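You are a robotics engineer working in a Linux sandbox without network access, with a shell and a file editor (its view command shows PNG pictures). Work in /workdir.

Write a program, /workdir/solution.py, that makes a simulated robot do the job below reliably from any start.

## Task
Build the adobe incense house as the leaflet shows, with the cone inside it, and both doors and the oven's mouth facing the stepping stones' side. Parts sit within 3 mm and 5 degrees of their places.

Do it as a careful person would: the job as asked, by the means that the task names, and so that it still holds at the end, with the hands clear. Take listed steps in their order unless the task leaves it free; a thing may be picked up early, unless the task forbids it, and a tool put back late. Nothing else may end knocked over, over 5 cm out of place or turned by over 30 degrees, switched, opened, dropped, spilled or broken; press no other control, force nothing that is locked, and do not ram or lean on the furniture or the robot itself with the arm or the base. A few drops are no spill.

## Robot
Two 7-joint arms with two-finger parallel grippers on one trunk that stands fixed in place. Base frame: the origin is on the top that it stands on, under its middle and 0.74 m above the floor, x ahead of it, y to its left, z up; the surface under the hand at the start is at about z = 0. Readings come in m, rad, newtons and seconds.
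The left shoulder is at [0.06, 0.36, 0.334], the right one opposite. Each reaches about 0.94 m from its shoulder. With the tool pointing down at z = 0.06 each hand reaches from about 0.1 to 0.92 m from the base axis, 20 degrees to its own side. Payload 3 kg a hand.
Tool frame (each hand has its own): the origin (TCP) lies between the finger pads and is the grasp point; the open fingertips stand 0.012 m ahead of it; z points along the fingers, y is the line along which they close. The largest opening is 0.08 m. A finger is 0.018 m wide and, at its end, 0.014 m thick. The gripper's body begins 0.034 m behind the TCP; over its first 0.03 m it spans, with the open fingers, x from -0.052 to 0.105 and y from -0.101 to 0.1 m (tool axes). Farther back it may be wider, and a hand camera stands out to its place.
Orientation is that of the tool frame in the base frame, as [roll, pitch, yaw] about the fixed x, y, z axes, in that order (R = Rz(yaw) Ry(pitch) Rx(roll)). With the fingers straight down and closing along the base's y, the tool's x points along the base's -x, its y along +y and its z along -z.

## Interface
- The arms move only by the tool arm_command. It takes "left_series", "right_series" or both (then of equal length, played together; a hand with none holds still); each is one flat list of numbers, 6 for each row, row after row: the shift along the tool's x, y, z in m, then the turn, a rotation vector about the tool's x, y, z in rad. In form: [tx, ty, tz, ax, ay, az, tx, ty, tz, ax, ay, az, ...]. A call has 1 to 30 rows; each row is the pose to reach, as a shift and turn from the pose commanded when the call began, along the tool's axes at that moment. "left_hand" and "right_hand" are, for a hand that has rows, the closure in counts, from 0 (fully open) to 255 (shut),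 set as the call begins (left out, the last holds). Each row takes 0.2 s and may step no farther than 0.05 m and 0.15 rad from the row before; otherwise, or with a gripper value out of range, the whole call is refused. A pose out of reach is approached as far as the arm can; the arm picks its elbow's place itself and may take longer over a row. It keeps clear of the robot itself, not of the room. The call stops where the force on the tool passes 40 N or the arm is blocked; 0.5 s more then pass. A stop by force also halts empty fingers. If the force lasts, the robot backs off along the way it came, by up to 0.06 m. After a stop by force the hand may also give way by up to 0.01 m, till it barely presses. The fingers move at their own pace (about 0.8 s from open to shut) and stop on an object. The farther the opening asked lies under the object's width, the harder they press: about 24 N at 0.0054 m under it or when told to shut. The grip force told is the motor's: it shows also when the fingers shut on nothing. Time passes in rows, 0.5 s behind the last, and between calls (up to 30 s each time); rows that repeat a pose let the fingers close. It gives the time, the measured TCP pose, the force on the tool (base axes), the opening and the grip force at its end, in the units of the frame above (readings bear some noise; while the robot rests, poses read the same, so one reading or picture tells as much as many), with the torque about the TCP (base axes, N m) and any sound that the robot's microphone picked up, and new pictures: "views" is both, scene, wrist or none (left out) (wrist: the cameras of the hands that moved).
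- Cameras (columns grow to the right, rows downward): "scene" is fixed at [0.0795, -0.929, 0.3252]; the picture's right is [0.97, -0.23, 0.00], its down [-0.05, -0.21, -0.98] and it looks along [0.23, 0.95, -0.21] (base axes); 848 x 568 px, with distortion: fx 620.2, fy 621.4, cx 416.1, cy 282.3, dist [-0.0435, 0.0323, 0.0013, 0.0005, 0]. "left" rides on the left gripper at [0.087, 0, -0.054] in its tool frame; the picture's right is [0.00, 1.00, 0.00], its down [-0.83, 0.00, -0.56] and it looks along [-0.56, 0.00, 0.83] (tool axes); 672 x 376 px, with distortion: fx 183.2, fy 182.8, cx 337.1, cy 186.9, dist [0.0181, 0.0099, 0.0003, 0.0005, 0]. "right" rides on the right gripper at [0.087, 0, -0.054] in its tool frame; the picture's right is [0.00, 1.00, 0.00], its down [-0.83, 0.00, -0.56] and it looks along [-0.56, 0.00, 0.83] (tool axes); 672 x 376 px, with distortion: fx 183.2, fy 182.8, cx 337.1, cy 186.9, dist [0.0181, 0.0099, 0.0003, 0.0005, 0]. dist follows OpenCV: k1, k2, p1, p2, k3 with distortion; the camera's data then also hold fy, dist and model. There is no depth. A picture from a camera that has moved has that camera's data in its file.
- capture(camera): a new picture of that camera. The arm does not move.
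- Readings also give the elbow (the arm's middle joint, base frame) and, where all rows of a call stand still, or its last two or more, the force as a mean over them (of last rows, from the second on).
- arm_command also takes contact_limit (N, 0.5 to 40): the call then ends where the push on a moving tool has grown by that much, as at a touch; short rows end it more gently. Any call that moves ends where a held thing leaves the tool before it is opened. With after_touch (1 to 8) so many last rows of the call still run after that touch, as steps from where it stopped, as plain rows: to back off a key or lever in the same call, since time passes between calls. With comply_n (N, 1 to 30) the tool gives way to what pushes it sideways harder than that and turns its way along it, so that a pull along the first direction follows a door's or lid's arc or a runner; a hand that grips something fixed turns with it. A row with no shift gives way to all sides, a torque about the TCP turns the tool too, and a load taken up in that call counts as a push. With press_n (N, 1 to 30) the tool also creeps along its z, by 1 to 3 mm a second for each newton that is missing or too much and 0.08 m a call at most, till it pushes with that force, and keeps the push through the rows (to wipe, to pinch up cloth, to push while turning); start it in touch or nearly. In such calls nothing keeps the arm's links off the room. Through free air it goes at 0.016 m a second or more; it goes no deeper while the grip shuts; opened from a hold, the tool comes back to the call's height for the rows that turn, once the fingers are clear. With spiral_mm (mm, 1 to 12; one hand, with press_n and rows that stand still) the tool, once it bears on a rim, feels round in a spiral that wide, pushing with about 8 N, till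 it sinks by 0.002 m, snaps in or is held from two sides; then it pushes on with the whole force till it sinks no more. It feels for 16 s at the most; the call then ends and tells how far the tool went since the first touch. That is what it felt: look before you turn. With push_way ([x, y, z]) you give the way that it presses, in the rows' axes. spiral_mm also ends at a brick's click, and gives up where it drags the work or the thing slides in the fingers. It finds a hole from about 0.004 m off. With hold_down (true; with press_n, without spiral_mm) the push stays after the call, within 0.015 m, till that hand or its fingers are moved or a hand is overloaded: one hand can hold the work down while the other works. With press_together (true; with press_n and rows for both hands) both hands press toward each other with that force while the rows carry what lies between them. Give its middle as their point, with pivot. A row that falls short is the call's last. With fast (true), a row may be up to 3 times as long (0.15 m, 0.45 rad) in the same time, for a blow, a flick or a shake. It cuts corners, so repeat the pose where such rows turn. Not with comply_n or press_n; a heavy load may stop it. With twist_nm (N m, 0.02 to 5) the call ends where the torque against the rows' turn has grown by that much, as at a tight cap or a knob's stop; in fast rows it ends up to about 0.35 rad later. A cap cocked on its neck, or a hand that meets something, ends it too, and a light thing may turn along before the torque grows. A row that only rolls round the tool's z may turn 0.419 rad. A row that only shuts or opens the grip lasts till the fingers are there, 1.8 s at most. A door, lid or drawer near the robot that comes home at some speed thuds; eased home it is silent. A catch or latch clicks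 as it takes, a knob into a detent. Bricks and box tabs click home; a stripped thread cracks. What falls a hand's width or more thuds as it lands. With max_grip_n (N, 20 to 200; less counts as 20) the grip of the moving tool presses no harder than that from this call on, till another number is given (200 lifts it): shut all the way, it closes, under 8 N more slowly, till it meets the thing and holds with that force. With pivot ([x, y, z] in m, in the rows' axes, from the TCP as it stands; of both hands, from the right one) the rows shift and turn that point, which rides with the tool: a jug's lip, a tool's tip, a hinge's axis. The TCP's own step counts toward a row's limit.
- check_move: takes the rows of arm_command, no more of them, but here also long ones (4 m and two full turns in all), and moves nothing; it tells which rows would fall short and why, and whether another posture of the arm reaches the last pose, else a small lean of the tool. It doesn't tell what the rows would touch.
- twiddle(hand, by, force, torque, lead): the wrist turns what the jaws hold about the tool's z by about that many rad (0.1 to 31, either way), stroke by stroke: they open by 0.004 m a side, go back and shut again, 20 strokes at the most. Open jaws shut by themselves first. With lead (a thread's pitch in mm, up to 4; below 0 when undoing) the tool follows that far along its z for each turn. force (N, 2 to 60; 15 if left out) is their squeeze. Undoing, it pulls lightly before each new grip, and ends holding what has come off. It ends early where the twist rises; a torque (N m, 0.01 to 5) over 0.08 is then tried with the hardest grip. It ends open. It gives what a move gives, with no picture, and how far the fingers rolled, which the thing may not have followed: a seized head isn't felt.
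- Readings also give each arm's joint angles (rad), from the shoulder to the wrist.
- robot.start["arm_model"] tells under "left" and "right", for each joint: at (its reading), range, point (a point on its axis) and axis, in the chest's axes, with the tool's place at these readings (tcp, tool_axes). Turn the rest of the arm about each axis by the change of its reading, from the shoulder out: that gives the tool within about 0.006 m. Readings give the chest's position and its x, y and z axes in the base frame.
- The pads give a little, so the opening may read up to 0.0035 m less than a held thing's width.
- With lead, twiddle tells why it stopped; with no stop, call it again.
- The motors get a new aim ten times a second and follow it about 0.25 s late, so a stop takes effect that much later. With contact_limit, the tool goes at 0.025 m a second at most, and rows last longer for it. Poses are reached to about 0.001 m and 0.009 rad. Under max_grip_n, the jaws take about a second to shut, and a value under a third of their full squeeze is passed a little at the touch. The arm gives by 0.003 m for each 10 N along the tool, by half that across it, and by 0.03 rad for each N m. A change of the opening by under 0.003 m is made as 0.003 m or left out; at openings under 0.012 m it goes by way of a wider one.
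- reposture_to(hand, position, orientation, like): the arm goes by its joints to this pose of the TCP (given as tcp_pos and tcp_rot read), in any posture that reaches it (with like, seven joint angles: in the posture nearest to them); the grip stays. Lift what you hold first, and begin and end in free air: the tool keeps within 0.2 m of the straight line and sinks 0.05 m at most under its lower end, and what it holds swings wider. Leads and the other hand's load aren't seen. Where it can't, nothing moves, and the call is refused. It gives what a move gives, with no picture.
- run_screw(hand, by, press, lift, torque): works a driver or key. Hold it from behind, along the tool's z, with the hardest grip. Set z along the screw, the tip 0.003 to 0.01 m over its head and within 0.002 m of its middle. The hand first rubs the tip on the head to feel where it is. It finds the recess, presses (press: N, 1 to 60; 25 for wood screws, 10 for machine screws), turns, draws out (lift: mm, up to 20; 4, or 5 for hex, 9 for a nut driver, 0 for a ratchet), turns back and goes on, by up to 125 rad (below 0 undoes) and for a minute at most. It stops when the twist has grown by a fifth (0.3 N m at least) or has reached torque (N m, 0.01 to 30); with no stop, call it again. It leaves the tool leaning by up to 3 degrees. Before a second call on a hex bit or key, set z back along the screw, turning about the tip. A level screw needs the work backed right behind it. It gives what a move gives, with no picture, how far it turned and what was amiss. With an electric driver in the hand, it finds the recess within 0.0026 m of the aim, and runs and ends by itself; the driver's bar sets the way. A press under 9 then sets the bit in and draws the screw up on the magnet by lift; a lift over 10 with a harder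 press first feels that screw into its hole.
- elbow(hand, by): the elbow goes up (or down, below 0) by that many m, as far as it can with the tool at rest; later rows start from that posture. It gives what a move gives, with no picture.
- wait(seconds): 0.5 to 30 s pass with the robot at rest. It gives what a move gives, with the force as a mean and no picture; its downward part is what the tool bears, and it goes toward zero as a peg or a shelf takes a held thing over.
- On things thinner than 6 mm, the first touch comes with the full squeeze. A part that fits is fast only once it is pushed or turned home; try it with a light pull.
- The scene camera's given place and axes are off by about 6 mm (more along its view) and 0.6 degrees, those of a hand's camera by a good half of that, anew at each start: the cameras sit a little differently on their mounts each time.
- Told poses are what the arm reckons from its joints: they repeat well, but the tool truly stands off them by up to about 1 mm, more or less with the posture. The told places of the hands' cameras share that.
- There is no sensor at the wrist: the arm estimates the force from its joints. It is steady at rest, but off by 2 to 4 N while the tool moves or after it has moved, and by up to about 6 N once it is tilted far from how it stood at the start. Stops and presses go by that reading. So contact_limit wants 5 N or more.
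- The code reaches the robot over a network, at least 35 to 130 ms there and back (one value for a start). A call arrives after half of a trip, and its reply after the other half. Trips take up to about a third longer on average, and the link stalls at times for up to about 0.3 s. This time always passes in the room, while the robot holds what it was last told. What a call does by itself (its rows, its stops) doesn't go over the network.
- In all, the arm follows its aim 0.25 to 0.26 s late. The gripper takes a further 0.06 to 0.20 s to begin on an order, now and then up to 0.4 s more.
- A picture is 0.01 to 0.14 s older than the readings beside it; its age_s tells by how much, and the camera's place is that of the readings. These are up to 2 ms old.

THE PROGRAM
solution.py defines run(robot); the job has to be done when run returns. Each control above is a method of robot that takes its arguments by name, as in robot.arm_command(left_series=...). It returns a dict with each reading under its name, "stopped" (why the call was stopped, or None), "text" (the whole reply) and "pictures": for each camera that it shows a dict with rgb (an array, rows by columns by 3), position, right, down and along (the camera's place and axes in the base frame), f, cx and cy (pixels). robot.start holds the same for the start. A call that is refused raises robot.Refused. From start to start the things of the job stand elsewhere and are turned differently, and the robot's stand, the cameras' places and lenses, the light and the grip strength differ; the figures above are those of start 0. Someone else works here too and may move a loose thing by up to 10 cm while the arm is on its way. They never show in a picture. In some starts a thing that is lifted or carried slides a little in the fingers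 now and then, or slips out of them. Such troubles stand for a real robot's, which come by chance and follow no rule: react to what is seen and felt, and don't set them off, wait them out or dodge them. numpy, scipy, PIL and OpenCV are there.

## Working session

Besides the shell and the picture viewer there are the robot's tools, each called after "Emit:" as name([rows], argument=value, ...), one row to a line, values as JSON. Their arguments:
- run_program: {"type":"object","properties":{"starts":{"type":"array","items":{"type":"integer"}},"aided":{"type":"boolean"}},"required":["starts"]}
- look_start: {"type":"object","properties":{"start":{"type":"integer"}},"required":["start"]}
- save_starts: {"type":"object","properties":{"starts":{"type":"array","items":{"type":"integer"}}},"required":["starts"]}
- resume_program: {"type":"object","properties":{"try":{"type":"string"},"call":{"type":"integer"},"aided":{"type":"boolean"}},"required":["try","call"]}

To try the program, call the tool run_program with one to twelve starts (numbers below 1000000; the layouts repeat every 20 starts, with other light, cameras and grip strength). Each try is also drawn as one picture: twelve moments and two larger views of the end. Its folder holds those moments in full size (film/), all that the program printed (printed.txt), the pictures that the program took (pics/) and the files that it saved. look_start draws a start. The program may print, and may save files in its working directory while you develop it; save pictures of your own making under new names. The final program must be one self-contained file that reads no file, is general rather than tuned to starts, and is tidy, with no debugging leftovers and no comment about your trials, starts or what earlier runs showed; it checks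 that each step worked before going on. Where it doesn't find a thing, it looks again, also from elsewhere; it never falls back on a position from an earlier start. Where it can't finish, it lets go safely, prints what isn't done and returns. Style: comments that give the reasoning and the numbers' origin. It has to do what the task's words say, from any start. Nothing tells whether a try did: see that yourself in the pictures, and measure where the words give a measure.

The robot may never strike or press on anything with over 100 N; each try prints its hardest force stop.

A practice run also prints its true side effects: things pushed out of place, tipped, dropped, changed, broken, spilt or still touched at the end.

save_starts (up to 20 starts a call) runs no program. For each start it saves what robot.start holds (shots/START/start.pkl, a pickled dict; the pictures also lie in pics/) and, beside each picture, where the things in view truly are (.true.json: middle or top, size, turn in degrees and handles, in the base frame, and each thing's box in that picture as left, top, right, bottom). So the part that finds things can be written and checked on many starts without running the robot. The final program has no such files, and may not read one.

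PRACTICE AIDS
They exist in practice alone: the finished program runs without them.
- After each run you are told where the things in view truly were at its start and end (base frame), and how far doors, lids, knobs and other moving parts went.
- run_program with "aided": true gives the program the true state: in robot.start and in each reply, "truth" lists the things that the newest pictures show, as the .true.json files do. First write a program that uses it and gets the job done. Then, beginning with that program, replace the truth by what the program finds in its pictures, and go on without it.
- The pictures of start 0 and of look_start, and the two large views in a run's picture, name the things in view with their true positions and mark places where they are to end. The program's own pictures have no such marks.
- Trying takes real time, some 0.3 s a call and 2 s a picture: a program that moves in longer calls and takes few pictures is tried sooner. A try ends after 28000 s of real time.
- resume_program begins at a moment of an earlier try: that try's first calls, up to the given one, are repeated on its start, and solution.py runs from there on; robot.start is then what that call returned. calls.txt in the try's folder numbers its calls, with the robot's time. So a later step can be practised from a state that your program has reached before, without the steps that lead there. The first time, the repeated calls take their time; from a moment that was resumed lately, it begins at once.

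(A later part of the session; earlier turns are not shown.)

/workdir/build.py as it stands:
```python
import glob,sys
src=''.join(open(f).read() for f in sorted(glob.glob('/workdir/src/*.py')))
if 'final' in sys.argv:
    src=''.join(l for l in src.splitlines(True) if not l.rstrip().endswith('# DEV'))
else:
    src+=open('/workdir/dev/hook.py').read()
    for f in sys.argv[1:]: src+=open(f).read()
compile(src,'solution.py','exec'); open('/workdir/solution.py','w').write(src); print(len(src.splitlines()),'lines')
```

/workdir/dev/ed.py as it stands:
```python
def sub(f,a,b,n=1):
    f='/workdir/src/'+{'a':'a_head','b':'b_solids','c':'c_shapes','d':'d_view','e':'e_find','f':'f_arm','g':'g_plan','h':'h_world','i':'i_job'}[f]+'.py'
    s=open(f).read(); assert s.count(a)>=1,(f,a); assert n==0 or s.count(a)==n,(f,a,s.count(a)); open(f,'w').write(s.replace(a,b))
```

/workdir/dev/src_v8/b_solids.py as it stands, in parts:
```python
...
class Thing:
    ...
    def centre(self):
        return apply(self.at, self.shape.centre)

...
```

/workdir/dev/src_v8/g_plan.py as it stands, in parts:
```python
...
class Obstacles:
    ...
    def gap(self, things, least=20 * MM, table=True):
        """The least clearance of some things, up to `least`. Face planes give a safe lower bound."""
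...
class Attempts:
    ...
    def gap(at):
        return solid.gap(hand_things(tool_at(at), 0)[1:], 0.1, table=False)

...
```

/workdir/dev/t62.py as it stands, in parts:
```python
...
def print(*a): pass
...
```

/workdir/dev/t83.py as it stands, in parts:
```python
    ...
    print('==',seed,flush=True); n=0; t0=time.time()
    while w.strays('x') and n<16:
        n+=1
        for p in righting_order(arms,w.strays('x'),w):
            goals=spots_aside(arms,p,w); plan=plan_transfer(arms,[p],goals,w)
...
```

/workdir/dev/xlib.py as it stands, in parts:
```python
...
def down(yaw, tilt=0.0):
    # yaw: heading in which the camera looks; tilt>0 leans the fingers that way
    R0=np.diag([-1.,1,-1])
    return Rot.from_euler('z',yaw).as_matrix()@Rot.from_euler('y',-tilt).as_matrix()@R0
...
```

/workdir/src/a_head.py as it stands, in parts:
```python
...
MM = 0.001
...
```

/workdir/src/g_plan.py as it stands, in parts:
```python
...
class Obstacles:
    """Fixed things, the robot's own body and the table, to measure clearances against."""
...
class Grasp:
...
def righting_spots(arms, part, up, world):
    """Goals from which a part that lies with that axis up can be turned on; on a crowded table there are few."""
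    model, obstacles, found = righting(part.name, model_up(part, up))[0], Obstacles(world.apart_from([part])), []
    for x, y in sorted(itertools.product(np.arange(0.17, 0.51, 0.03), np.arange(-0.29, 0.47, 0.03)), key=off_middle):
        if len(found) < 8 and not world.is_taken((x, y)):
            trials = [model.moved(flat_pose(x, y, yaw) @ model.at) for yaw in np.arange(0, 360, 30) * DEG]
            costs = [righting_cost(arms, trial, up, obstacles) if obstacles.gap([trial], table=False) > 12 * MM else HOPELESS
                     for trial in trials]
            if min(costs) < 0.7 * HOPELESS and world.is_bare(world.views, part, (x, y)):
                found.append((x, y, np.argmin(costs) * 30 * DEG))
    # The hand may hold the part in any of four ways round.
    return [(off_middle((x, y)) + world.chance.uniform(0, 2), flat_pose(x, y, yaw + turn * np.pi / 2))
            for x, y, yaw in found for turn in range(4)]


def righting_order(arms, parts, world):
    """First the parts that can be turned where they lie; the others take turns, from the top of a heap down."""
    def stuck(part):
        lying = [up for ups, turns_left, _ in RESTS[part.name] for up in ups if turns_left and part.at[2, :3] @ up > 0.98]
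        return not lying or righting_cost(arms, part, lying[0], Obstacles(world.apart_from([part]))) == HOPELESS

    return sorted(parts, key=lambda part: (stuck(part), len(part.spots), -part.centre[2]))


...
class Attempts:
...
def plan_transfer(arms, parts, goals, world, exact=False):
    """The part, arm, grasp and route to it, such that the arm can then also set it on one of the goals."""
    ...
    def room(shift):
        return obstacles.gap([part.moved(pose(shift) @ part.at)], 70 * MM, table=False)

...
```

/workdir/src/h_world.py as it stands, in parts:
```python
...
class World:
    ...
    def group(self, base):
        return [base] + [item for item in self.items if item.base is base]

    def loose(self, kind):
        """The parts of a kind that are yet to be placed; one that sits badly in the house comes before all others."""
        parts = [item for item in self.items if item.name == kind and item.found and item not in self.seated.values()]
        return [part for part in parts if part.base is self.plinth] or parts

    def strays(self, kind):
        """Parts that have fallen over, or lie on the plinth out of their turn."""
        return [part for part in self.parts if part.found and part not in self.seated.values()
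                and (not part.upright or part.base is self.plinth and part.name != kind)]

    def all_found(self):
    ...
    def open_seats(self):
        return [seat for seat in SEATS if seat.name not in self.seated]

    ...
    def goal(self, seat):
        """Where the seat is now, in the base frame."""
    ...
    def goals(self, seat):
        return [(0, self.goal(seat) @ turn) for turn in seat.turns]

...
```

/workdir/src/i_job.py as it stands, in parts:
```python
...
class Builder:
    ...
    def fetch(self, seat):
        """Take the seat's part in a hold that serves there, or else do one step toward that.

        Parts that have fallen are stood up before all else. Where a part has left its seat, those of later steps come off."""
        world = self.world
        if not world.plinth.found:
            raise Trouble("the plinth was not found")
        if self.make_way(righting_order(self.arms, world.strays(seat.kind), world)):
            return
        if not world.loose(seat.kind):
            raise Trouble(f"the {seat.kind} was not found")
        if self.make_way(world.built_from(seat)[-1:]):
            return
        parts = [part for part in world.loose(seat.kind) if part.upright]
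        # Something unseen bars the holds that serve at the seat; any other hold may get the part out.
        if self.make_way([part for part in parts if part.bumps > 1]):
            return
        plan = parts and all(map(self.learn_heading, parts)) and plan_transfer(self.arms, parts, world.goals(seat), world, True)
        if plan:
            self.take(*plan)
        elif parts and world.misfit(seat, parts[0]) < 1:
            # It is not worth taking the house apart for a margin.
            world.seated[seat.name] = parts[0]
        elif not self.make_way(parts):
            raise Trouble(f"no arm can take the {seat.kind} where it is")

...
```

```bash
cd /workdir; export OMP_NUM_THREADS=1; sleep 100; cat /tmp/a.txt /tmp/b.txt | cut -c1-170
```

```text
== 2
  plan holder right cost 4.6 [174.0 99.0 22.2 134.0 -12.0 -0.0] [225.2 -94.5 29.2 73.0 -12.0 -0.0] 7 4 0.18
  plan cone left cost 2.6 [110.0 -113.0 22.0 -1.0 0.0 0.0] [225.2 -94.5 37.0 -2.0 0.0 0.0] 8 3 0.18
  plan door wall left cost 0.5 [276.0 73.0 58.0 -91.0 0.0 0.0] [192.3 -93.4 57.0 -92.0 0.0 0.0] 6 4 0.18
  plan plain wall left cost 0.1 [320.0 73.0 58.0 -91.0 0.0 0.0] [258.2 -95.7 57.0 -92.0 0.0 0.0] 6 4 0.18
  plan short wall left cost 0.7 [364.0 37.0 58.0 -91.0 0.0 0.0] [227.0 -43.5 57.0 -182.0 0.0 0.0] 6 4 0.18
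  plan short wall left cost 0.7 [365.0 109.0 58.0 -91.0 0.0 0.0] [223.5 -145.5 57.0 -182.0 0.0 0.0] 6 4 0.18
  plan beam left cost 4.4 [290.6 -328.0 27.0 -32.0 0.0 0.0] [275.1 -70.2 67.0 -2.0 0.0 0.0] 9 4 0.18
  plan beam left cost 5.5 [269.6 -360.0 27.0 -32.0 0.0 0.0] [273.3 -122.2 67.0 -2.0 0.0 0.0] 9 4 0.18
  plan beam left cost 7.5 [249.6 -392.0 27.0 -212.0 0.0 0.0] [274.2 -96.2 67.0 -182.0 0.0 0.0] 9 4 0.18
  plan roof left cost 3.5 [361.5 -287.2 22.5 -8.0 0.0 0.0] [225.9 -76.5 86.5 -2.0 0.0 0.0] 8 4 0.18
  plan room left cost 1.8 [377.0 -70.0 34.4 -6.0 -6.0 0.0] [225.9 -76.5 104.8 -92.0 -6.0 0.0] 7 4 0.18
  plan chimney right cost 5.7 [356.0 -396.0 21.3 18.0 -18.0 -0.0] [228.3 -121.6 91.7 73.0 -18.0 -0.0] 5 5 0.18
  NO DIRECT PLAN dome oven 2
  plan oven left cost 25.8 [75.7 -234.9 24.5 -111.0 30.0 0.0] [436.0 293.6 24.5 58.0 30.0 0.0] 9 7 0.18
  plan oven left cost 5.4 [440.0 300.0 28.0 -122.0 0.0 0.0] [177.7 -194.9 35.0 -92.0 0.0 0.0] 5 6 0.18
  plan cactus left cost 2.2 [57.0 -130.0 54.9 -240.0 -6.0 0.0] [241.6 -199.1 61.9 -92.0 -6.0 0.0] 8 7 0.18
38 s
== 15
  plan holder right cost 5.9 [71.0 219.0 23.2 106.0 24.0 -0.0] [279.7 39.9 30.2 122.0 24.0 -0.0] 8 4 0.18
  plan cone right cost 13.0 [246.0 349.0 24.3 -53.0 -18.0 0.0] [279.7 39.9 39.3 -13.0 -18.0 0.0] 9 5 0.18
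  plan door wall right cost 0.3 [262.0 224.0 58.0 101.0 0.0 0.0] [247.6 47.4 57.0 77.0 0.0 0.0] 8 4 0.18
  plan plain wall right cost 0.4 [305.0 233.0 58.0 101.0 0.0 0.0] [311.9 32.5 57.0 77.0 0.0 0.0] 8 4 0.18
  plan short wall right cost 0.7 [355.0 207.0 58.0 101.0 0.0 0.0] [291.2 89.6 57.0 167.0 0.0 0.0] 8 3 0.18
  plan short wall right cost 1.8 [341.0 277.0 58.0 101.0 0.0 0.0] [268.3 -9.8 57.0 167.0 0.0 0.0] 8 4 0.18
  plan beam left cost 2.4 [217.1 -161.3 27.0 -11.0 0.0 0.0] [333.3 54.2 67.0 -13.0 0.0 0.0] 8 4 0.18
  plan beam left cost 2.4 [210.1 -199.3 27.0 -11.0 0.0 0.0] [321.6 3.6 67.0 -13.0 0.0 0.0] 8 4 0.18
  plan beam left cost 4.3 [204.3 -236.8 28.7 -11.0 -12.0 0.0] [329.7 28.4 68.7 -13.0 -12.0 0.0] 8 4 0.18
  plan roof left cost 1.4 [300.0 -159.0 22.5 -90.0 0.0 0.0] [283.8 57.5 86.5 -103.0 0.0 0.0] 8 4 0.18
  plan room right cost 3.4 [173.0 168.0 33.5 109.0 0.0 0.0] [283.8 57.5 103.9 257.0 0.0 0.0] 8 5 0.18
  plan chimney left cost 3.5 [396.0 -11.0 20.7 5.0 -12.0 0.0] [277.6 12.7 91.1 -88.0 -12.0 0.0] 7 4 0.18
  plan oven left cost 7.0 [380.0 -209.0 28.0 -191.0 0.0 0.0] [213.9 -49.6 35.0 -103.0 0.0 0.0] 8 4 0.18
  plan cactus left cost 6.3 [317.0 -275.0 72.0 -115.0 0.0 0.0] [275.8 -65.9 79.0 -73.0 0.0 0.0] 8 3 0.18
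19 s
== 8
  plan holder left cost 6.0 [337.0 426.0 20.5 -92.0 0.0 0.0] [237.4 -15.5 27.5 -101.0 0.0 0.0] 5 6 0.18
  plan cone left cost 1.8 [430.0 247.0 22.0 -176.0 0.0 0.0] [237.4 -15.5 37.0 -176.0 0.0 0.0] 5 5 0.18
  plan door wall right cost 3.7 [268.0 274.0 58.9 81.0 6.0 0.0] [248.1 -46.7 57.9 199.0 6.0 0.0] 8 5 0.18
  plan plain wall right cost 1.5 [312.0 268.0 58.0 81.0 0.0 0.0] [226.7 15.7 57.0 19.0 0.0 0.0] 8 4 0.18
  plan short wall right cost 1.4 [350.0 226.0 58.0 81.0 0.0 0.0] [189.2 -32.1 57.0 109.0 0.0 0.0] 8 5 0.18
  plan short wall right cost 2.0 [361.0 297.0 58.0 81.0 0.0 0.0] [285.6 1.1 57.0 109.0 0.0 0.0] 8 5 0.18
  plan beam left cost 2.7 [345.8 -169.7 27.0 5.0 0.0 0.0] [228.8 -70.3 67.0 -71.0 0.0 0.0] 8 4 0.18
  plan beam left cost 2.7 [251.2 -216.3 27.0 -175.0 0.0 0.0] [277.9 -53.3 67.0 -71.0 0.0 0.0] 8 4 0.18
  plan beam left cost 2.4 [304.0 -249.0 28.5 -175.0 0.0 0.0] [237.4 -15.5 68.5 -71.0 0.0 0.0] 8 4 0.18
  plan roof right cost 2.1 [452.7 -151.4 22.5 -12.0 0.0 0.0] [220.4 -21.3 86.5 109.0 0.0 0.0] 5 4 0.18
  plan room right cost 1.4 [241.0 149.0 25.4 90.0 -6.0 -0.0] [220.4 -21.3 95.8 109.0 -6.0 -0.0] 8 4 0.18
  plan chimney right cost 1.3 [469.0 -79.0 19.0 21.0 0.0 0.0] [261.6 -2.9 89.4 19.0 0.0 0.0] 6 4 0.18
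  plan oven right cost 5.7 [446.0 102.0 23.8 25.0 18.0 0.0] [348.2 -23.9 30.8 169.0 18.0 0.0] 7 5 0.18
  plan cactus left cost 0.8 [88.0 -151.0 54.0 -136.0 0.0 0.0] [329.2 37.3 61.0 -161.0 0.0 0.0] 8 5 0.18
24 s
== 6
  plan holder left cost 1.8 [442.0 387.0 20.5 -57.0 0.0 0.0] [329.5 72.9 27.5 -56.0 0.0 0.0] 5 5 0.18
  plan cone right cost 1.3 [165.0 2.0 22.0 106.0 0.0 0.0] [329.5 72.9 37.0 109.0 0.0 0.0] 7 4 0.18
  plan door wall right cost 0.6 [347.0 234.0 58.0 94.0 0.0 0.0] [296.5 70.6 57.0 94.0 0.0 0.0] 8 4 0.18
  plan plain wall left cost 0.8 [391.0 237.0 58.0 -86.0 0.0 0.0] [362.4 75.2 57.0 -86.0 0.0 0.0] 5 4 0.18
  plan short wall left cost 1.4 [437.0 203.0 58.0 -86.0 0.0 0.0] [325.9 123.8 57.0 -176.0 0.0 0.0] 5 4 0.18
  plan short wall left cost 0.8 [433.0 275.0 58.0 -86.0 0.0 0.0] [333.0 22.0 57.0 -176.0 0.0 0.0] 5 4 0.18
  plan beam left cost 4.3 [170.6 -130.2 27.0 -144.0 0.0 0.0] [376.5 102.2 67.0 -176.0 0.0 0.0] 8 5 0.18
  plan beam left cost 4.3 [192.6 -161.2 27.0 -144.0 0.0 0.0] [380.1 50.4 67.0 -176.0 0.0 0.0] 8 4 0.18
  plan beam left cost 2.4 [175.0 -221.0 29.4 -144.0 6.0 0.0] [329.5 72.9 69.4 -176.0 6.0 0.0] 8 5 0.18
  plan roof right cost 4.3 [450.8 -203.2 22.5 99.0 0.0 0.0] [328.2 90.8 86.5 184.0 0.0 0.0] 5 5 0.18
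  plan room right cost 5.1 [203.6 286.9 36.5 110.0 30.0 0.0] [328.7 83.3 106.9 94.0 30.0 0.0] 8 4 0.18
  plan chimney right cost 2.9 [385.0 -303.0 19.0 88.0 0.0 0.0] [335.3 46.2 89.4 94.0 0.0 0.0] 6 5 0.18
  plan oven left cost 10.6 [438.0 4.0 29.7 -191.0 -12.0 -0.0] [292.7 -31.9 36.7 -116.0 -12.0 -0.0] 6 4 0.18
  plan cactus right cost 1.4 [454.0 -137.0 54.0 -30.0 0.0 0.0] [356.7 -29.5 61.0 94.0 0.0 0.0] 6 4 0.18
26 s
== 11
  plan holder right cost 3.9 [306.0 166.0 20.5 -3.0 0.0 0.0] [228.9 -55.5 27.5 4.0 0.0 0.0] 8 4 0.18
  plan cone left cost 3.3 [533.0 225.0 22.0 -12.0 0.0 0.0] [228.9 -55.5 37.0 -11.0 0.0 0.0] 5 5 0.18
  plan door wall left cost 0.7 [380.0 164.0 58.0 -105.0 0.0 0.0] [226.6 -22.5 57.0 -176.0 0.0 0.0] 5 4 0.18
  plan plain wall left cost 0.7 [423.0 153.0 58.0 -105.0 0.0 0.0] [231.2 -88.4 57.0 -176.0 0.0 0.0] 5 5 0.18
  plan short wall right cost 0.2 [457.0 107.0 58.0 75.0 0.0 0.0] [279.8 -51.9 57.0 94.0 0.0 0.0] 7 4 0.18
  plan short wall left cost 0.7 [475.0 177.0 58.0 -105.0 0.0 0.0] [178.0 -59.0 57.0 -86.0 0.0 0.0] 5 5 0.18
  plan beam left cost 3.5 [274.6 -230.9 27.0 18.0 0.0 0.0] [258.2 -102.5 67.0 -86.0 0.0 0.0] 8 4 0.18
  plan beam left cost 4.3 [286.6 -266.9 27.0 18.0 0.0 0.0] [206.4 -106.1 67.0 -86.0 0.0 0.0] 8 4 0.18
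  NO DIRECT PLAN middle beam 1
  plan beam left cost 12.1 [171.6 -224.4 28.7 -162.0 12.0 0.0] [482.0 379.5 14.7 -26.0 12.0 0.0] 8 7 0.18
  plan beam left cost 2.4 [440.0 400.0 14.5 -26.0 0.0 0.0] [228.9 -55.5 68.5 -86.0 0.0 0.0] 5 6 0.18
  plan roof right cost 2.3 [459.1 -168.8 22.5 52.0 0.0 0.0] [246.8 -54.2 86.5 4.0 0.0 0.0] 5 4 0.18
  plan room left cost 1.1 [368.0 -73.0 24.5 -155.0 0.0 0.0] [246.8 -54.2 94.9 -86.0 0.0 0.0] 7 4 0.18
  plan chimney left cost 5.0 [332.0 -13.0 20.7 -176.0 12.0 0.0] [202.2 -61.3 91.1 -191.0 12.0 0.0] 7 3 0.18
  plan oven left cost 4.8 [433.0 24.0 22.4 -216.0 -6.0 0.0] [124.1 -18.7 29.4 -176.0 -6.0 0.0] 6 5 0.18
  plan cactus left cost 3.0 [477.0 -89.0 54.0 -73.0 0.0 0.0] [126.5 -82.7 61.0 4.0 0.0 0.0] 7 5 0.18
39 s
== 19
  plan holder right cost 1.8 [221.0 213.0 20.5 134.0 0.0 0.0] [309.0 56.0 27.5 135.0 0.0 0.0] 8 4 0.18
  missing cone
  plan door wall right cost 1.5 [334.0 286.0 58.0 92.0 0.0 0.0] [276.0 56.0 57.0 90.0 0.0 0.0] 8 4 0.18
  plan plain wall right cost 1.8 [378.0 288.0 58.0 92.0 0.0 0.0] [342.0 56.0 57.0 90.0 0.0 0.0] 8 4 0.18
  plan short wall left cost 1.5 [423.0 253.0 58.0 -88.0 0.0 0.0] [309.0 107.0 57.0 0.0 0.0 0.0] 5 4 0.18
  plan short wall left cost 1.1 [420.0 325.0 58.0 -88.0 0.0 0.0] [309.0 5.0 57.0 -180.0 0.0 0.0] 5 5 0.18
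  plan beam left cost 3.6 [261.7 -235.4 27.0 21.0 0.0 0.0] [358.0 82.0 67.0 0.0 0.0 0.0] 8 5 0.18
  plan beam left cost 3.6 [248.7 -199.4 27.0 21.0 0.0 0.0] [358.0 30.0 67.0 0.0 0.0 0.0] 8 4 0.18
  plan beam left cost 1.4 [189.0 -182.0 28.5 -159.0 0.0 0.0] [309.0 56.0 68.5 -180.0 0.0 0.0] 8 4 0.18
  plan roof left cost 1.8 [413.4 -92.0 22.5 -23.0 0.0 0.0] [309.0 74.0 86.5 -90.0 0.0 0.0] 7 4 0.18
  plan room right cost 13.3 [543.8 254.4 27.6 164.0 -45.0 0.0] [317.6 74.0 98.0 0.0 -45.0 0.0] 8 5 0.18
  plan chimney left cost 6.5 [404.0 45.0 30.9 -173.0 6.0 -0.0] [313.0 29.0 101.3 -105.0 6.0 -0.0] 6 3 0.18
  plan oven left cost 5.3 [397.0 -213.0 23.8 -229.0 -18.0 0.0] [265.0 -46.0 30.8 -90.0 -18.0 0.0] 8 5 0.18
  plan cactus right cost 6.2 [456.0 60.0 72.0 -22.0 0.0 0.0] [329.0 -48.0 79.0 120.0 0.0 0.0] 7 4 0.19
21 s
== 1
  plan holder right cost 2.2 [244.0 258.0 20.5 140.0 0.0 0.0] [238.9 22.5 27.5 136.0 0.0 0.0] 8 4 0.18
  plan cone right cost 1.4 [256.0 187.0 22.0 146.0 0.0 0.0] [238.9 22.5 37.0 136.0 0.0 0.0] 8 4 0.18
  plan door wall right cost 1.7 [361.0 235.0 58.0 90.0 0.0 0.0] [255.9 -5.8 57.0 211.0 0.0 0.0] 8 4 0.18
  plan plain wall left cost 1.5 [405.0 235.0 58.0 -90.0 0.0 0.0] [221.9 50.7 57.0 -149.0 0.0 0.0] 5 4 0.18
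  plan short wall left cost 0.4 [449.0 199.0 58.0 -90.0 0.0 0.0] [195.2 -3.8 57.0 -59.0 0.0 0.0] 5 5 0.18
  plan short wall left cost 0.4 [449.0 271.0 58.0 -90.0 0.0 0.0] [282.6 48.7 57.0 -59.0 0.0 0.0] 5 4 0.18
  plan beam left cost 2.5 [131.6 -173.5 27.0 -150.0 0.0 0.0] [241.9 -32.9 67.0 -59.0 0.0 0.0] 8 4 0.18
  plan beam left cost 7.4 [235.4 -157.5 27.0 30.0 0.0 0.0] [286.5 -6.2 67.0 -59.0 0.0 0.0] 8 4 0.18
  plan beam left cost 1.7 [213.0 -215.0 28.5 -150.0 0.0 0.0] [238.9 22.5 68.5 -59.0 0.0 0.0] 8 4 0.18
  plan roof right cost 2.1 [515.6 -287.0 22.5 -2.0 0.0 0.0] [223.5 13.2 86.5 121.0 0.0 0.0] 6 5 0.18
  plan room left cost 0.9 [417.0 375.0 33.5 -146.0 0.0 0.0] [223.5 13.2 103.9 -149.0 0.0 0.0] 5 5 0.18
  plan chimney left cost 1.1 [371.0 -157.0 19.0 -139.0 0.0 0.0] [260.0 39.8 89.4 -134.0 0.0 0.0] 7 4 0.18
  plan oven right cost 4.7 [445.0 -168.0 22.4 -54.0 -6.0 0.0] [349.0 37.3 29.4 31.0 -6.0 0.0] 5 4 0.18
  plan cactus left cost 1.1 [312.0 -208.0 54.0 -72.0 0.0 0.0] [317.8 93.2 61.0 -149.0 0.0 0.0] 8 5 0.18
31 s
```

```bash
cd /workdir; export OMP_NUM_THREADS=1; cat > /tmp/e.py <<'E'
exec(open('/workdir/dev/ed.py').read())
sub('h','''        """Parts that have fallen over, or lie on the plinth out of their turn."""
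        return [part for part in self.parts if part.found and part not in self.seated.values()
                and (not part.upright or part.base is self.plinth and part.name != kind)]
''','''        """What to clear up before a part of this kind is placed: things that have fallen, or lie on the plinth out of turn.

        Fallen walls that lie flat, far from the house and by themselves wait for their turn: each wall set in makes room."""
        def can_wait(part):
            flat = "wall" in part.name and abs(part.at[2, 1]) > 0.99 and part.base is None
            return flat and Obstacles(self.group(self.plinth) + self.loose(kind), ()).gap([part], 40 * MM, table=False) == 40 * MM

        ready = any(part.upright for part in self.loose(kind))
        return [part for part in self.parts if part.found and part not in self.seated.values()
                and (not part.upright and not (ready and can_wait(part)) or part.base is self.plinth and part.name != kind)]
''')
E
cat dev/off.py; cat dev/plan_dry.py
```

```text
# offline world helpers
exec(open('/workdir/dev/dl.py').read())
exec(open('/workdir/dev/hook.py').read().split('def record')[0])
exec(open('/workdir/dev/plan_dry.py').read())
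import collections
class R:
    class Refused(Exception): pass
    def check_move(s,**k): return {}
LAY=pickle.load(open('/workdir/dev/layouts.pkl','rb'))
def setup(st):
    r=R(); r.start=pickle.load(open(f'/workdir/shots/{st}/start.pkl','rb')); arms=[Arm(r,h) for h in SIDE]
    for a in arms:
        t=tool_at(a.home); a.reply=dict(a.reply); a.reply[a.hand+'_tcp_pos']=t[:3,3]; a.reply[a.hand+'_tcp_rot']=Rotation.from_matrix(t[:3,:3]).as_euler('xyz')
    return arms,dry(r,LAY[st],arms,True)
def P6(v): return pose(np.array(v[:3])*MM,np.array(v[3:])*DEG)

def dry(robot, T, arms, only=None):
    w = World(); S = scene(T)
    for it in w.items:
        m = [t for t in S if t.name == it.name]
        if m: it.at = m[0].at; it.found = True; S.remove(m[0])
    w.is_bare = lambda views, part, at: at[1] > -0.27
    if only: return w
    def stage(parts, seat):
        goals = spots_aside(arms, parts[0], w); p = plan_transfer(arms, parts, goals, w)
        if p:
            o = min(Placing(goals, Obstacles(w.apart_from([p[0]]))).options(p[1], p[0], p[2], p[2].tool), key=lambda o: o[0]); p[0].at = o[1]
        return p
    for seat in SEATS:
        parts = w.loose(seat.kind); t0 = time.time()
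        if not parts: print("  missing", seat.kind); w.seated[seat.name] = make(seat.kind, w.goal(seat)); continue
        p = plan_transfer(arms, parts, w.goals(seat), w, True)
        if not p:
            print("  NO DIRECT PLAN", seat.name, round(time.time() - t0))
            p = stage(parts, seat)
            if not p: print("  NO PLAN AT ALL", seat.name, len(pick_options(arms, parts[0], Obstacles(w.apart_from(parts[:1])))))
            else:
                p = plan_transfer(arms, parts, w.goals(seat), w, True)
                if not p: print("  NO SECOND PLAN", seat.name)
        part = p[0] if p else parts[0]
        part.at = w.goal(seat); part.base = w.plinth; w.seated[seat.name] = part
```

```bash
cd /workdir; export OMP_NUM_THREADS=1; cat > /tmp/e.py <<'E'
exec(open('/workdir/dev/ed.py').read())
sub('h','''        """Parts that have fallen over, or lie on the plinth out of their turn."""
        return [part for part in self.parts if part.found and part not in self.seated.values()
                and (not part.upright or part.base is self.plinth and part.name != kind)]
''','''        """What to clear up before a part of this kind is placed: parts that have fallen, or lie on the plinth out of turn.

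        A wall that lies flat and away from the house can wait. It needs much room, and each wall set in makes some."""
        def can_wait(part):
            flat = "wall" in part.name and abs(part.at[2, 1]) > 0.99 and part.base is None
            return flat and Obstacles(self.group(self.plinth), ()).gap([part], 50 * MM, table=False) > 40 * MM

        ready = any(part.upright for part in self.loose(kind))
        return [part for part in self.parts if part.found and part not in self.seated.values()
                and (not (part.upright or ready and can_wait(part)) or part.base is self.plinth and part.name != kind)]
''')
sub('g','''def righting_order(arms, parts, world):
    """First the parts that can be turned where they lie; the others take turns, from the top of a heap down."""
''','''def righting_order(arms, kind, world):
    """The strays take turns, from the top of a heap down. Those that are due, or can be turned where they lie, get a lead."""
''')
sub('g','''    return sorted(parts, key=lambda part: (stuck(part), len(part.spots), -part.centre[2]))
''','''    return sorted(world.strays(kind), key=lambda part: (len(part.spots) + 2 * stuck(part) + 4 * (part.name != kind), -part.centre[2]))
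''')
sub('i','righting_order(self.arms, world.strays(seat.kind), world)','righting_order(self.arms, seat.kind, world)')
sub('g','np.arange(0.17, 0.51, 0.03), np.arange(-0.29, 0.47, 0.03)','np.arange(0.2, 0.51, 0.03), np.arange(-0.29, 0.44, 0.03)')
s=open('/workdir/dev/t83.py').read()
s=s.replace('''    while w.strays('x') and n<16:
        n+=1
        for p in righting_order(arms,w.strays('x'),w):''','''    while 'wall' in (seat:=w.open_seats()[0]).kind and n<16:
        if not w.strays(seat.kind):
            plan=plan_transfer(arms,[p for p in w.loose(seat.kind) if p.upright],w.goals(seat),w,True)
            if not plan: print('  NO SEAT PLAN'); break
            p=plan[0]; p.at=w.goal(seat); p.base=w.plinth; w.seated[seat.name]=p; print('      seated',seat.name); continue
        n+=1
        for p in righting_order(arms,seat.kind,w):''')
open('/workdir/dev/t83.py','w').write(s)
E
python3 /tmp/e.py; (timeout 400 python3 dev/t83.py "plain wall,short wall" 5 25 8 > /tmp/a.txt 2>&1 &) ; timeout 400 python3 dev/t83.py "plain wall,short wall" 15 35 1 > /tmp/b.txt 2>&1; sleep 5; cat /tmp/a.txt /tmp/b.txt | cut -c1-150
```

```text
== 5
  plan plain wall left cost 140.7 [474.3 287.7 14.3 -5.6 0.0 0.0] [465.2 446.1 14.3 58.0 -0.0 0.0] 6 4 0.18
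      -> plain wall [ 0.0  1.0  0.0] 75 [446.4 113.0 14.3 -120.0 -0.0 0.0] 8 3s
  plan plain wall left cost 92.0 [462.6 147.0 16.2 -120.0 -45.0 0.0] [439.6 388.8 71.0 88.0 45.0 0.0] 6 6 0.18
      -> plain wall [-1.0 -0.0 -0.0] 40 [331.2 159.9 71.0 -180.0 45.0 0.0] 8 11s
  plan plain wall right cost 24.3 [320.0 134.6 104.4 90.0 36.0 0.0] [414.3 358.9 58.8 238.0 -54.0 0.0] 7 4 0.18
      -> plain wall [ 0.0  0.0  1.0] 19 [414.3 358.9 58.8 238.0 -54.0 0.0] 0 0s
  plan plain wall left cost 0.4 [440.0 400.0 49.0 -122.0 0.0 0.0] [342.2 32.3 57.0 -92.0 0.0 0.0] 5 5 0.18
      seated plain wall
  plan short wall left cost 85.4 [232.0 382.7 16.2 -37.0 -27.0 -0.0] [449.3 382.5 25.5 -62.0 -17.0 0.0] 4 4 0.18
      -> short wall [ 0.0  1.0  0.0] 48 [419.9 352.9 25.5 -60.0 -17.0 0.0] 8 3s
  plan short wall left cost 29.5 [422.8 347.8 16.2 -60.0 -45.0 -0.0] [434.8 349.9 59.0 -62.0 45.0 -0.0] 5 4 0.18
      -> short wall [ 0.0  0.0  1.0] 18 [434.8 349.9 59.0 -62.0 45.0 -0.0] 0 0s
  plan short wall left cost 0.6 [440.0 340.0 49.0 28.0 0.0 0.0] [311.0 84.5 57.0 -2.0 0.0 0.0] 5 4 0.18
      seated left wall
  plan short wall right cost 84.9 [201.3 269.9 15.7 181.1 15.0 -0.0] [419.6 -111.4 23.2 88.0 5.0 -0.0] 8 5 0.18
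      -> short wall [ 0.0  1.0  0.0] 53 [445.7 300.1 23.2 120.0 5.0 -0.0] 8 3s
  plan short wall left cost 33.0 [427.2 332.2 16.2 120.0 -45.0 -0.0] [439.6 388.8 59.0 88.0 45.0 -0.0] 5 4 0.18
      -> short wall [ 0.0  0.0  1.0] 17 [439.6 388.8 59.0 88.0 45.0 -0.0] 0 0s
  plan short wall left cost 0.4 [440.0 400.0 49.0 -2.0 0.0 0.0] [307.5 -17.5 57.0 -2.0 0.0 0.0] 5 5 0.18
      seated right wall
  steps 7 118s
== 25
  plan plain wall right cost 102.0 [233.4 386.6 16.3 -27.4 -36.0 -0.0] [445.4 350.0 69.2 118.0 54.0 0.0] 9 5 0.18
      -> plain wall [ 1.0  0.0  0.0] 48 [355.6 -130.2 69.2 240.0 54.0 0.0] 8 9s
  plan plain wall left cost 23.9 [327.5 -127.0 103.9 -30.0 50.0 0.0] [462.5 317.7 59.3 -62.0 -40.0 0.0] 7 5 0.18
      -> plain wall [ 0.0  0.0  1.0] 18 [462.5 317.7 59.3 -62.0 -40.0 0.0] 0 0s
  plan short wall right cost 80.7 [202.8 144.4 14.3 166.1 0.0 0.0] [436.9 125.7 14.3 118.0 -0.0 -0.0] 8 4 0.18
      -> short wall [ 0.0  1.0  0.0] 62 [475.6 163.3 14.3 30.0 -0.0 -0.0] 4 3s
  plan plain wall left cost 0.2 [440.0 360.0 49.0 -62.0 0.0 0.0] [342.2 32.3 57.0 -92.0 0.0 0.0] 5 5 0.18
      seated plain wall
  plan short wall left cost 78.5 [336.7 436.4 15.7 29.8 -15.0 -0.0] [437.4 401.6 20.9 -32.0 -5.0 0.0] 5 3 0.18
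      -> short wall [ 0.0  1.0  0.0] 47 [408.5 372.6 20.9 -60.0 -5.0 0.0] 8 4s
  plan short wall left cost 28.6 [422.8 347.8 16.2 -60.0 -45.0 -0.0] [434.8 349.9 59.0 -62.0 45.0 -0.0] 5 4 0.18
      -> short wall [ 0.0  0.0  1.0] 17 [439.6 388.8 59.0 88.0 45.0 -0.0] 0 1s
  plan short wall left cost 0.4 [440.0 400.0 49.0 -2.0 0.0 0.0] [311.0 84.5 57.0 -2.0 0.0 0.0] 5 5 0.18
      seated left wall
  plan short wall left cost 76.5 [475.6 163.3 14.3 30.0 -0.0 0.0] [445.7 403.1 14.3 28.0 -0.0 0.0] 5 4 0.18
      -> short wall [ 0.0  1.0  0.0] 47 [404.4 366.7 14.3 -150.0 -0.0 0.0] 8 3s
  plan short wall left cost 28.9 [422.8 347.8 16.2 -60.0 -45.0 -0.0] [434.8 349.9 59.0 -62.0 45.0 0.0] 5 4 0.18
      -> short wall [ 0.0  0.0  1.0] 17 [434.8 349.9 59.0 -62.0 45.0 0.0] 0 1s
  plan short wall left cost 0.7 [440.0 340.0 49.0 28.0 0.0 0.0] [307.5 -17.5 57.0 -2.0 0.0 0.0] 5 5 0.18
      seated right wall
  steps 7 172s
== 8
  plan plain wall left cost 97.7 [393.0 393.5 16.3 22.8 -36.0 -0.0] [437.9 388.9 69.2 79.0 54.0 -0.0] 5 4 0.18
      -> plain wall [ 1.0  0.0  0.0] 50 [385.7 60.2 69.2 -240.0 54.0 -0.0] 8 2s
  plan plain wall left cost 24.8 [386.4 73.7 108.5 -150.0 36.0 0.0] [430.0 348.5 40.7 -101.0 -54.0 0.0] 6 3 0.18
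      -> plain wall [ 0.0  0.0  1.0] 19 [430.0 348.5 40.7 -101.0 -54.0 0.0] 0 0s
  plan short wall right cost 81.4 [326.3 135.5 14.3 12.4 0.0 0.0] [313.8 137.9 14.3 19.0 -0.0 0.0] 7 3 0.18
      -> short wall [ 0.0  1.0  0.0] 60 [324.3 144.9 14.3 229.0 -0.0 0.0] 6 4s
  plan short wall right cost 32.2 [339.3 123.2 16.2 -41.0 -45.0 -0.0] [437.9 9.0 59.0 79.0 45.0 -0.0] 7 5 0.18
      -> short wall [ 0.0  0.0  1.0] 19 [437.9 9.0 59.0 79.0 45.0 -0.0] 0 0s
== 15
  plan short wall left cost 84.6 [369.2 358.6 15.7 14.2 -15.0 0.0] [371.6 -72.2 23.2 -223.0 -5.0 0.0] 5 6 0.18
      -> short wall [ 0.0  1.0  0.0] 51 [355.7 439.9 23.2 60.0 -5.0 0.0] 6 3s
  plan plain wall left cost 142.0 [457.0 344.9 14.3 -59.7 -0.0 -0.0] [445.7 321.3 14.3 -73.0 0.0 -0.0] 5 3 0.18
      -> plain wall [ 0.0  1.0  0.0] 76 [439.9 410.5 14.3 -90.0 0.0 -0.0] 8 6s
  plan plain wall left cost 142.4 [439.9 423.5 14.3 90.0 0.0 0.0] [433.7 341.5 14.3 -13.0 -0.0 0.0] 5 4 0.18
      -> plain wall [ 0.0  1.0  0.0] 77 [445.7 373.2 14.3 -150.0 -0.0 0.0] 8 4s
  plan plain wall right cost 96.8 [401.5 344.3 16.3 210.0 -36.0 0.0] [430.0 333.8 102.2 47.0 54.0 0.0] 9 4 0.19
      -> plain wall [-1.0 -0.0 -0.0] 42 [316.9 118.7 102.2 90.0 54.0 0.0] 8 10s
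  plan plain wall right cost 27.2 [294.6 130.0 104.4 0.0 36.0 0.0] [407.0 304.6 58.8 227.0 -54.0 -0.0] 7 6 0.25
      -> plain wall [ 0.0  0.0  1.0] 21 [407.0 304.6 58.8 227.0 -54.0 -0.0] 0 0s
  plan plain wall left cost 3.8 [440.0 340.0 49.9 -133.0 6.0 0.0] [311.9 32.5 57.9 -103.0 6.0 0.0] 5 5 0.18
      seated plain wall
  plan short wall right cost 35.5 [337.2 407.8 16.2 240.0 -45.0 -0.0] [383.3 389.3 59.0 107.0 45.0 -0.0] 9 5 0.25
      -> short wall [ 0.0  0.0  1.0] 21 [383.3 389.3 59.0 107.0 45.0 -0.0] 0 0s
  plan short wall left cost 3.4 [380.0 400.0 49.0 17.0 0.0 0.0] [291.2 89.6 57.0 -13.0 0.0 0.0] 5 5 0.18
      seated left wall
  plan short wall right cost 83.6 [212.4 329.2 15.7 164.2 15.0 0.0] [257.8 402.1 20.9 137.0 5.0 0.0] 9 3 0.18
      -> short wall [ 0.0  1.0  0.0] 53 [228.9 400.6 15.7 150.0 15.0 0.0] 8 3s
  plan short wall left cost 33.0 [252.2 387.2 16.2 -30.0 -45.0 -0.0] [431.8 347.6 59.0 -43.0 45.0 -0.0] 5 4 0.18
      -> short wall [ 0.0  0.0  1.0] 20 [230.7 363.3 59.0 -163.0 45.0 -0.0] 0 0s
  NO SEAT PLAN
  steps 8 111s
== 35
  plan plain wall left cost 100.4 [237.8 343.9 16.3 -65.7 -36.0 0.0] [246.2 370.0 102.2 -223.0 54.0 -0.0] 5 5 0.19
      -> plain wall [-1.0 -0.0 -0.0] 43 [338.7 -106.9 102.2 0.0 54.0 -0.0] 8 2s
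  plan plain wall left cost 25.9 [350.0 -83.9 103.7 -90.0 55.0 0.0] [286.5 369.3 59.5 -13.0 -35.0 0.0] 7 5 0.18
      -> plain wall [ 0.0  0.0  1.0] 19 [286.5 369.3 59.5 -13.0 -35.0 0.0] 0 0s
  plan plain wall right cost 4.6 [240.0 380.0 49.9 167.0 6.0 0.0] [311.9 32.5 57.9 77.0 6.0 0.0] 9 5 0.18
      seated plain wall
  plan short wall left cost 83.9 [384.4 315.6 14.3 31.7 -0.0 -0.0] [422.6 356.3 14.3 -43.0 -0.0 0.0] 5 4 0.18
      -> short wall [ 0.0  1.0  0.0] 53 [451.9 420.7 14.3 -120.0 -0.0 0.0] 8 2s
  plan short wall left cost 36.9 [427.2 377.8 16.2 -120.0 -45.0 -0.0] [429.1 -257.5 59.0 -13.0 45.0 0.0] 5 7 0.18
      -> short wall [ 0.0  0.0  1.0] 21 [250.7 383.3 59.0 -163.0 45.0 0.0] 0 0s
  NO SEAT PLAN
  steps 4 52s
== 1
  plan plain wall right cost 89.4 [276.6 267.9 16.3 242.3 -36.0 -0.0] [283.2 388.7 102.2 91.0 54.0 0.0] 8 5 0.19
      -> plain wall [ 1.0  0.0  0.0] 41 [301.3 -83.0 102.2 150.0 54.0 0.0] 8 12s
  plan plain wall left cost 21.5 [302.9 -57.7 104.1 -120.0 45.0 0.0] [322.1 376.7 59.1 -29.0 -45.0 0.0] 7 5 0.25
      -> plain wall [ 0.0  0.0  1.0] 15 [322.1 376.7 59.1 -29.0 -45.0 0.0] 0 0s
  plan short wall left cost 77.4 [420.1 107.7 14.3 -100.4 -0.0 0.0] [445.6 -56.7 14.3 -149.0 -0.0 0.0] 6 4 0.18
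      -> short wall [ 0.0  1.0  0.0] 47 [445.6 -23.3 14.3 -210.0 -0.0 0.0] 8 2s
  plan short wall left cost 27.7 [427.2 -42.2 16.2 -120.0 -45.0 -0.0] [445.4 -50.2 59.0 -119.0 45.0 -0.0] 7 4 0.18
      -> short wall [ 0.0  0.0  1.0] 16 [445.4 -50.2 59.0 -119.0 45.0 -0.0] 0 1s
  plan plain wall right cost 7.6 [280.0 400.0 50.7 151.0 12.0 0.0] [221.9 50.7 58.7 211.0 12.0 0.0] 9 5 0.18
      seated plain wall
  plan short wall right cost 0.4 [440.0 -60.0 49.0 151.0 0.0 0.0] [195.2 -3.8 57.0 121.0 0.0 0.0] 6 4 0.18
      seated left wall
  plan short wall right cost 73.1 [218.3 230.2 14.3 136.9 0.0 -0.0] [212.0 224.4 14.3 151.0 -0.0 0.0] 8 3 0.18
      -> short wall [ 0.0  1.0  0.0] 47 [282.1 215.4 14.3 210.0 -0.0 0.0] 8 4s
```

```bash
cd /workdir; export OMP_NUM_THREADS=1; cp -r src dev/src_v9; python3 build.py final; python3 -m pyflakes solution.py 2>&1 | head; wc solution.py; awk 'length>135' solution.py | wc -l; timeout 200 python3 dev/t75.py | cut -c1-250
```

```text
2779 lines
python3.13: No module named pyflakes
  2779  19202 148659 solution.py
0
True 35.09355878829956
[[0.59, 0.347, 0.261, 0.0, 0.0, 0.001], [0.59, 0.347, 0.281, 0.0, 0.0, 0.001]]
False [ 0.40996363 -0.04765222  0.03484391] [array([0.418, 0.004, 0.   ]), array([ 0.41 , -0.048,  0.   ]), array([0.541, 0.037, 0.   ])] 51.55970907211304
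[(np.float64(7.9), [0.26, 0.16]), (np.float64(7.1), [0.22, 0.2]), (np.float64(10.4), [0.32, 0.14]), (np.float64(8.0), [0.42, -0.24]), (np.float64(7.2), [0.24, 0.28]), (np.float64(8.5), [0.44, -0.14]), (np.float64(9.1), [0.2, 0.14]), (np.float64(7.7),
```

Emit:
run_program(starts=[222,226,208,209])

```text
start 222: the program ran to its end; ended at 1922 s after 1107 calls; force stops 0; side effects: none; picture: runs/030_start222/film.png
truly, at the start (base frame, m): clay yard plinth middle [0.21, -0.13, 0.007], turned -92.0 degrees; door wall middle [0.276, 0.073, 0.042], turned -91.0 degrees; plain wall middle [0.32, 0.073, 0.042], turned -91.0 degrees; short wall middle [0.365, 0.109, 0.042], turned -91.0 degrees; short wall middle [0.364, 0.037, 0.042], turned -91.0 degrees; roof beam middle [0.249, -0.302, 0.019], turned -32.0 degrees; roof beam middle [0.228, -0.334, 0.019], turned -32.0 degrees; roof beam middle [0.208, -0.366, 0.019], turned -32.0 degrees; flat roof middle [0.359, -0.305, 0.011], turned -98.0 degrees; upper room middle [0.377, -0.07, 0.016], turned -6.0 degrees; chimney pot middle [0.356, -0.396, 0.013], turned 63.0 degrees; incense holder middle [0.174, 0.099, 0.008], turned -76.0 degrees; adobe house leaflet middle [0.526, -0.23, 0.133], turned -87.0 degrees; slotted drying block middle [0.32, 0.073, 0.008], turned -91.0 degrees; extruder barrel middle [0.335, -0.52, 0.05], turned -90.0 degrees
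truly, at the end (base frame, m): clay yard plinth middle [0.21, -0.13, 0.007], turned -92.0 degrees; door wall middle [0.192, -0.094, 0.041], turned -92.0 degrees; plain wall middle [0.258, -0.096, 0.041], turned -92.0 degrees; short wall middle [0.223, -0.146, 0.041], turned 178.0 degrees; short wall middle [0.227, -0.044, 0.041], turned 178.0 degrees; roof beam middle [0.226, -0.069, 0.059], turned -1.0 degrees; roof beam middle [0.224, -0.121, 0.059], turned -3.0 degrees; roof beam middle [0.225, -0.095, 0.059], turned -3.0 degrees; flat roof middle [0.226, -0.095, 0.074], turned -92.0 degrees; upper room middle [0.226, -0.077, 0.087], turned -92.0 degrees; chimney pot middle [0.228, -0.121, 0.084], turned 138.0 degrees; incense holder middle [0.224, -0.094, 0.015], turned -134.0 degrees; dome oven middle [0.177, -0.195, 0.027], turned -92.0 degrees; clay cactus middle [0.242, -0.199, 0.041], turned -93.0 degrees; extruder leaflet middle [0.534, -0.775, 0.133], turned -90.0 degrees; coil die middle [0.324, -0.61, 0.023], turned -90.0 degrees
Looking again: the left arm stopped: stopped in row 4 (left hand): the held thing left the tool; the commanded pose is now the measured one.
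The beam has slipped out of the fingers.
Looking again: the left arm fell short of its aim.
The house is built.

start 226: the program ran to its end; ended at 1328 s after 815 calls; force stops 0; side effects: none; picture: runs/030_start226/film.png
truly, at the start (base frame, m): clay yard plinth middle [0.318, 0.036, 0.007], turned -86.0 degrees; door wall middle [0.347, 0.234, 0.042], turned -86.0 degrees; plain wall middle [0.391, 0.237, 0.042], turned -86.0 degrees; short wall middle [0.433, 0.275, 0.042], turned -86.0 degrees; short wall middle [0.437, 0.203, 0.042], turned -86.0 degrees; roof beam middle [0.131, -0.159, 0.019], turned 36.0 degrees; roof beam middle [0.153, -0.19, 0.019], turned 36.0 degrees; roof beam middle [0.175, -0.221, 0.019], turned 36.0 degrees; flat roof middle [0.433, -0.206, 0.011], turned -171.0 degrees; upper room middle [0.201, 0.294, 0.016], turned -70.0 degrees; chimney pot middle [0.385, -0.303, 0.013], turned -47.0 degrees; incense holder middle [0.442, 0.387, 0.008], turned 138.0 degrees; incense cone middle [0.165, 0.002, 0.016], turned -164.0 degrees; dome oven middle [0.438, 0.004, 0.02], turned -161.0 degrees; clay cactus middle [0.454, -0.137, 0.034], turned 150.0 degrees; adobe house leaflet middle [0.634, 0.02, 0.133], turned -90.0 degrees
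truly, at the end (base frame, m): clay yard plinth middle [0.318, 0.036, 0.007], turned -86.0 degrees; door wall middle [0.296, 0.07, 0.041], turned -85.0 degrees; plain wall middle [0.362, 0.075, 0.041], turned -85.0 degrees; short wall middle [0.333, 0.022, 0.041], turned -176.0 degrees; short wall middle [0.326, 0.123, 0.041], turned -176.0 degrees; roof beam middle [0.327, 0.099, 0.059], turned 4.0 degrees; roof beam middle [0.331, 0.046, 0.059], turned 4.0 degrees; roof beam middle [0.33, 0.072, 0.059], turned 4.0 degrees; flat roof middle [0.328, 0.073, 0.074], turned -86.0 degrees; upper room middle [0.327, 0.091, 0.087], turned -86.0 degrees; chimney pot middle [0.335, 0.046, 0.084], turned -42.0 degrees; dome oven middle [0.292, -0.032, 0.027], turned -86.0 degrees; clay cactus middle [0.357, -0.03, 0.041], turned -86.0 degrees; candle middle [0.347, 0.709, 0.04], turned -90.0 degrees; candle middle [0.347, 0.761, 0.04], turned -90.0 degrees; extruder leaflet middle [0.634, -0.625, 0.133], turned -90.0 degrees
The house is built.

start 208: the program ran to its end; ended at 1644 s after 924 calls; force stops 0; side effects: none; picture: runs/030_start208/film.png
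truly, at the start (base frame, m): clay yard plinth middle [0.276, -0.017, 0.007], turned 19.0 degrees; door wall middle [0.268, 0.274, 0.042], turned -99.0 degrees; plain wall middle [0.312, 0.268, 0.042], turned -99.0 degrees; short wall middle [0.361, 0.297, 0.042], turned -99.0 degrees; short wall middle [0.35, 0.226, 0.042], turned -99.0 degrees; roof beam middle [0.297, -0.174, 0.019], turned 5.0 degrees; roof beam middle [0.3, -0.212, 0.019], turned 5.0 degrees; roof beam middle [0.304, -0.249, 0.019], turned 5.0 degrees; flat roof middle [0.449, -0.169, 0.011], turned -102.0 degrees; upper room middle [0.241, 0.149, 0.016], turned 0.0 degrees; chimney pot middle [0.469, -0.079, 0.013], turned -24.0 degrees; incense holder middle [0.337, 0.426, 0.008], turned -77.0 degrees; incense cone middle [0.43, 0.247, 0.016], turned -131.0 degrees; dome oven middle [0.446, 0.102, 0.02], turned -125.0 degrees; adobe house leaflet middle [0.617, -0.048, 0.133], turned -84.0 degrees; ribbed drying board middle [0.3, -0.212, 0.007], turned -85.0 degrees
truly, at the end (base frame, m): clay yard plinth middle [0.276, -0.017, 0.007], turned 19.0 degrees; door wall middle [0.248, -0.047, 0.041], turned 18.0 degrees; plain wall middle [0.227, 0.016, 0.041], turned -161.0 degrees; short wall middle [0.286, 0.001, 0.041], turned -71.0 degrees; short wall middle [0.189, -0.031, 0.041], turned -71.0 degrees; roof beam middle [0.212, -0.025, 0.059], turned -71.0 degrees; roof beam middle [0.263, -0.007, 0.059], turned 109.0 degrees; roof beam middle [0.237, -0.016, 0.059], turned 108.0 degrees; flat roof middle [0.237, -0.015, 0.074], turned 18.0 degrees; upper room middle [0.221, -0.021, 0.087], turned 18.0 degrees; chimney pot middle [0.262, -0.003, 0.084], turned -24.0 degrees; incense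 holder middle [0.237, -0.016, 0.015], turned -48.0 degrees; dome oven middle [0.348, -0.024, 0.027], turned 18.0 degrees; clay cactus middle [0.33, 0.037, 0.041], turned 18.0 degrees; candle middle [0.347, 0.709, 0.04], turned -90.0 degrees; candle middle [0.347, 0.761, 0.04], turned -90.0 degrees
Looking again: the room is not where it was seen.
The house is built.

start 209: the program ran to its end; ended at 1385 s after 806 calls; force stops 0; side effects: none; picture: runs/030_start209/film.png
truly, at the start (base frame, m): clay yard plinth middle [0.263, -0.086, 0.007], turned -70.0 degrees; door wall middle [0.385, 0.151, 0.042], turned -69.0 degrees; plain wall middle [0.426, 0.166, 0.042], turned -69.0 degrees; short wall middle [0.455, 0.216, 0.042], turned -69.0 degrees; short wall middle [0.48, 0.148, 0.042], turned -69.0 degrees; roof beam middle [0.301, -0.249, 0.019], turned -4.0 degrees; roof beam middle [0.299, -0.287, 0.019], turned -4.0 degrees; roof beam middle [0.296, -0.325, 0.019], turned -4.0 degrees; flat roof middle [0.434, -0.166, 0.011], turned 149.0 degrees; upper room middle [0.282, 0.214, 0.016], turned -48.0 degrees; chimney pot middle [0.31, 0.135, 0.013], turned 35.0 degrees; incense holder middle [0.41, -0.075, 0.008], turned -61.0 degrees; incense cone middle [0.46, -0.023, 0.016], turned -139.0 degrees; dome oven middle [0.324, -0.386, 0.02], turned -170.0 degrees; clay cactus middle [0.438, -0.274, 0.034], turned 38.0 degrees; slotted drying block middle [0.426, 0.166, 0.008], turned -69.0 degrees
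truly, at the end (base frame, m): clay yard plinth middle [0.263, -0.086, 0.007], turned -70.0 degrees; door wall middle [0.232, -0.059, 0.041], turned -70.0 degrees; plain wall middle [0.294, -0.036, 0.041], turned -70.0 degrees; short wall middle [0.281, -0.095, 0.041], turned -159.0 degrees; short wall middle [0.246, 0.001, 0.041], turned -159.0 degrees; roof beam middle [0.253, -0.022, 0.059], turned 20.0 degrees; roof beam middle [0.272, -0.072, 0.059], turned 20.0 degrees; roof beam middle [0.264, -0.047, 0.059], turned 20.0 degrees; flat roof middle [0.263, -0.047, 0.074], turned -69.0 degrees; upper room middle [0.257, -0.03, 0.087], turned -69.0 degrees; chimney pot middle [0.277, -0.071, 0.084], turned 27.0 degrees; dome oven middle [0.258, -0.158, 0.027], turned -70.0 degrees; clay cactus middle [0.318, -0.138, 0.041], turned -70.0 degrees; extruder leaflet middle [0.634, -0.725, 0.133], turned -90.0 degrees; candle middle [0.347, 0.609, 0.04], turned -90.0 degrees; coil die middle [0.424, -0.56, 0.023], turned -90.0 degrees
The house is built.
```

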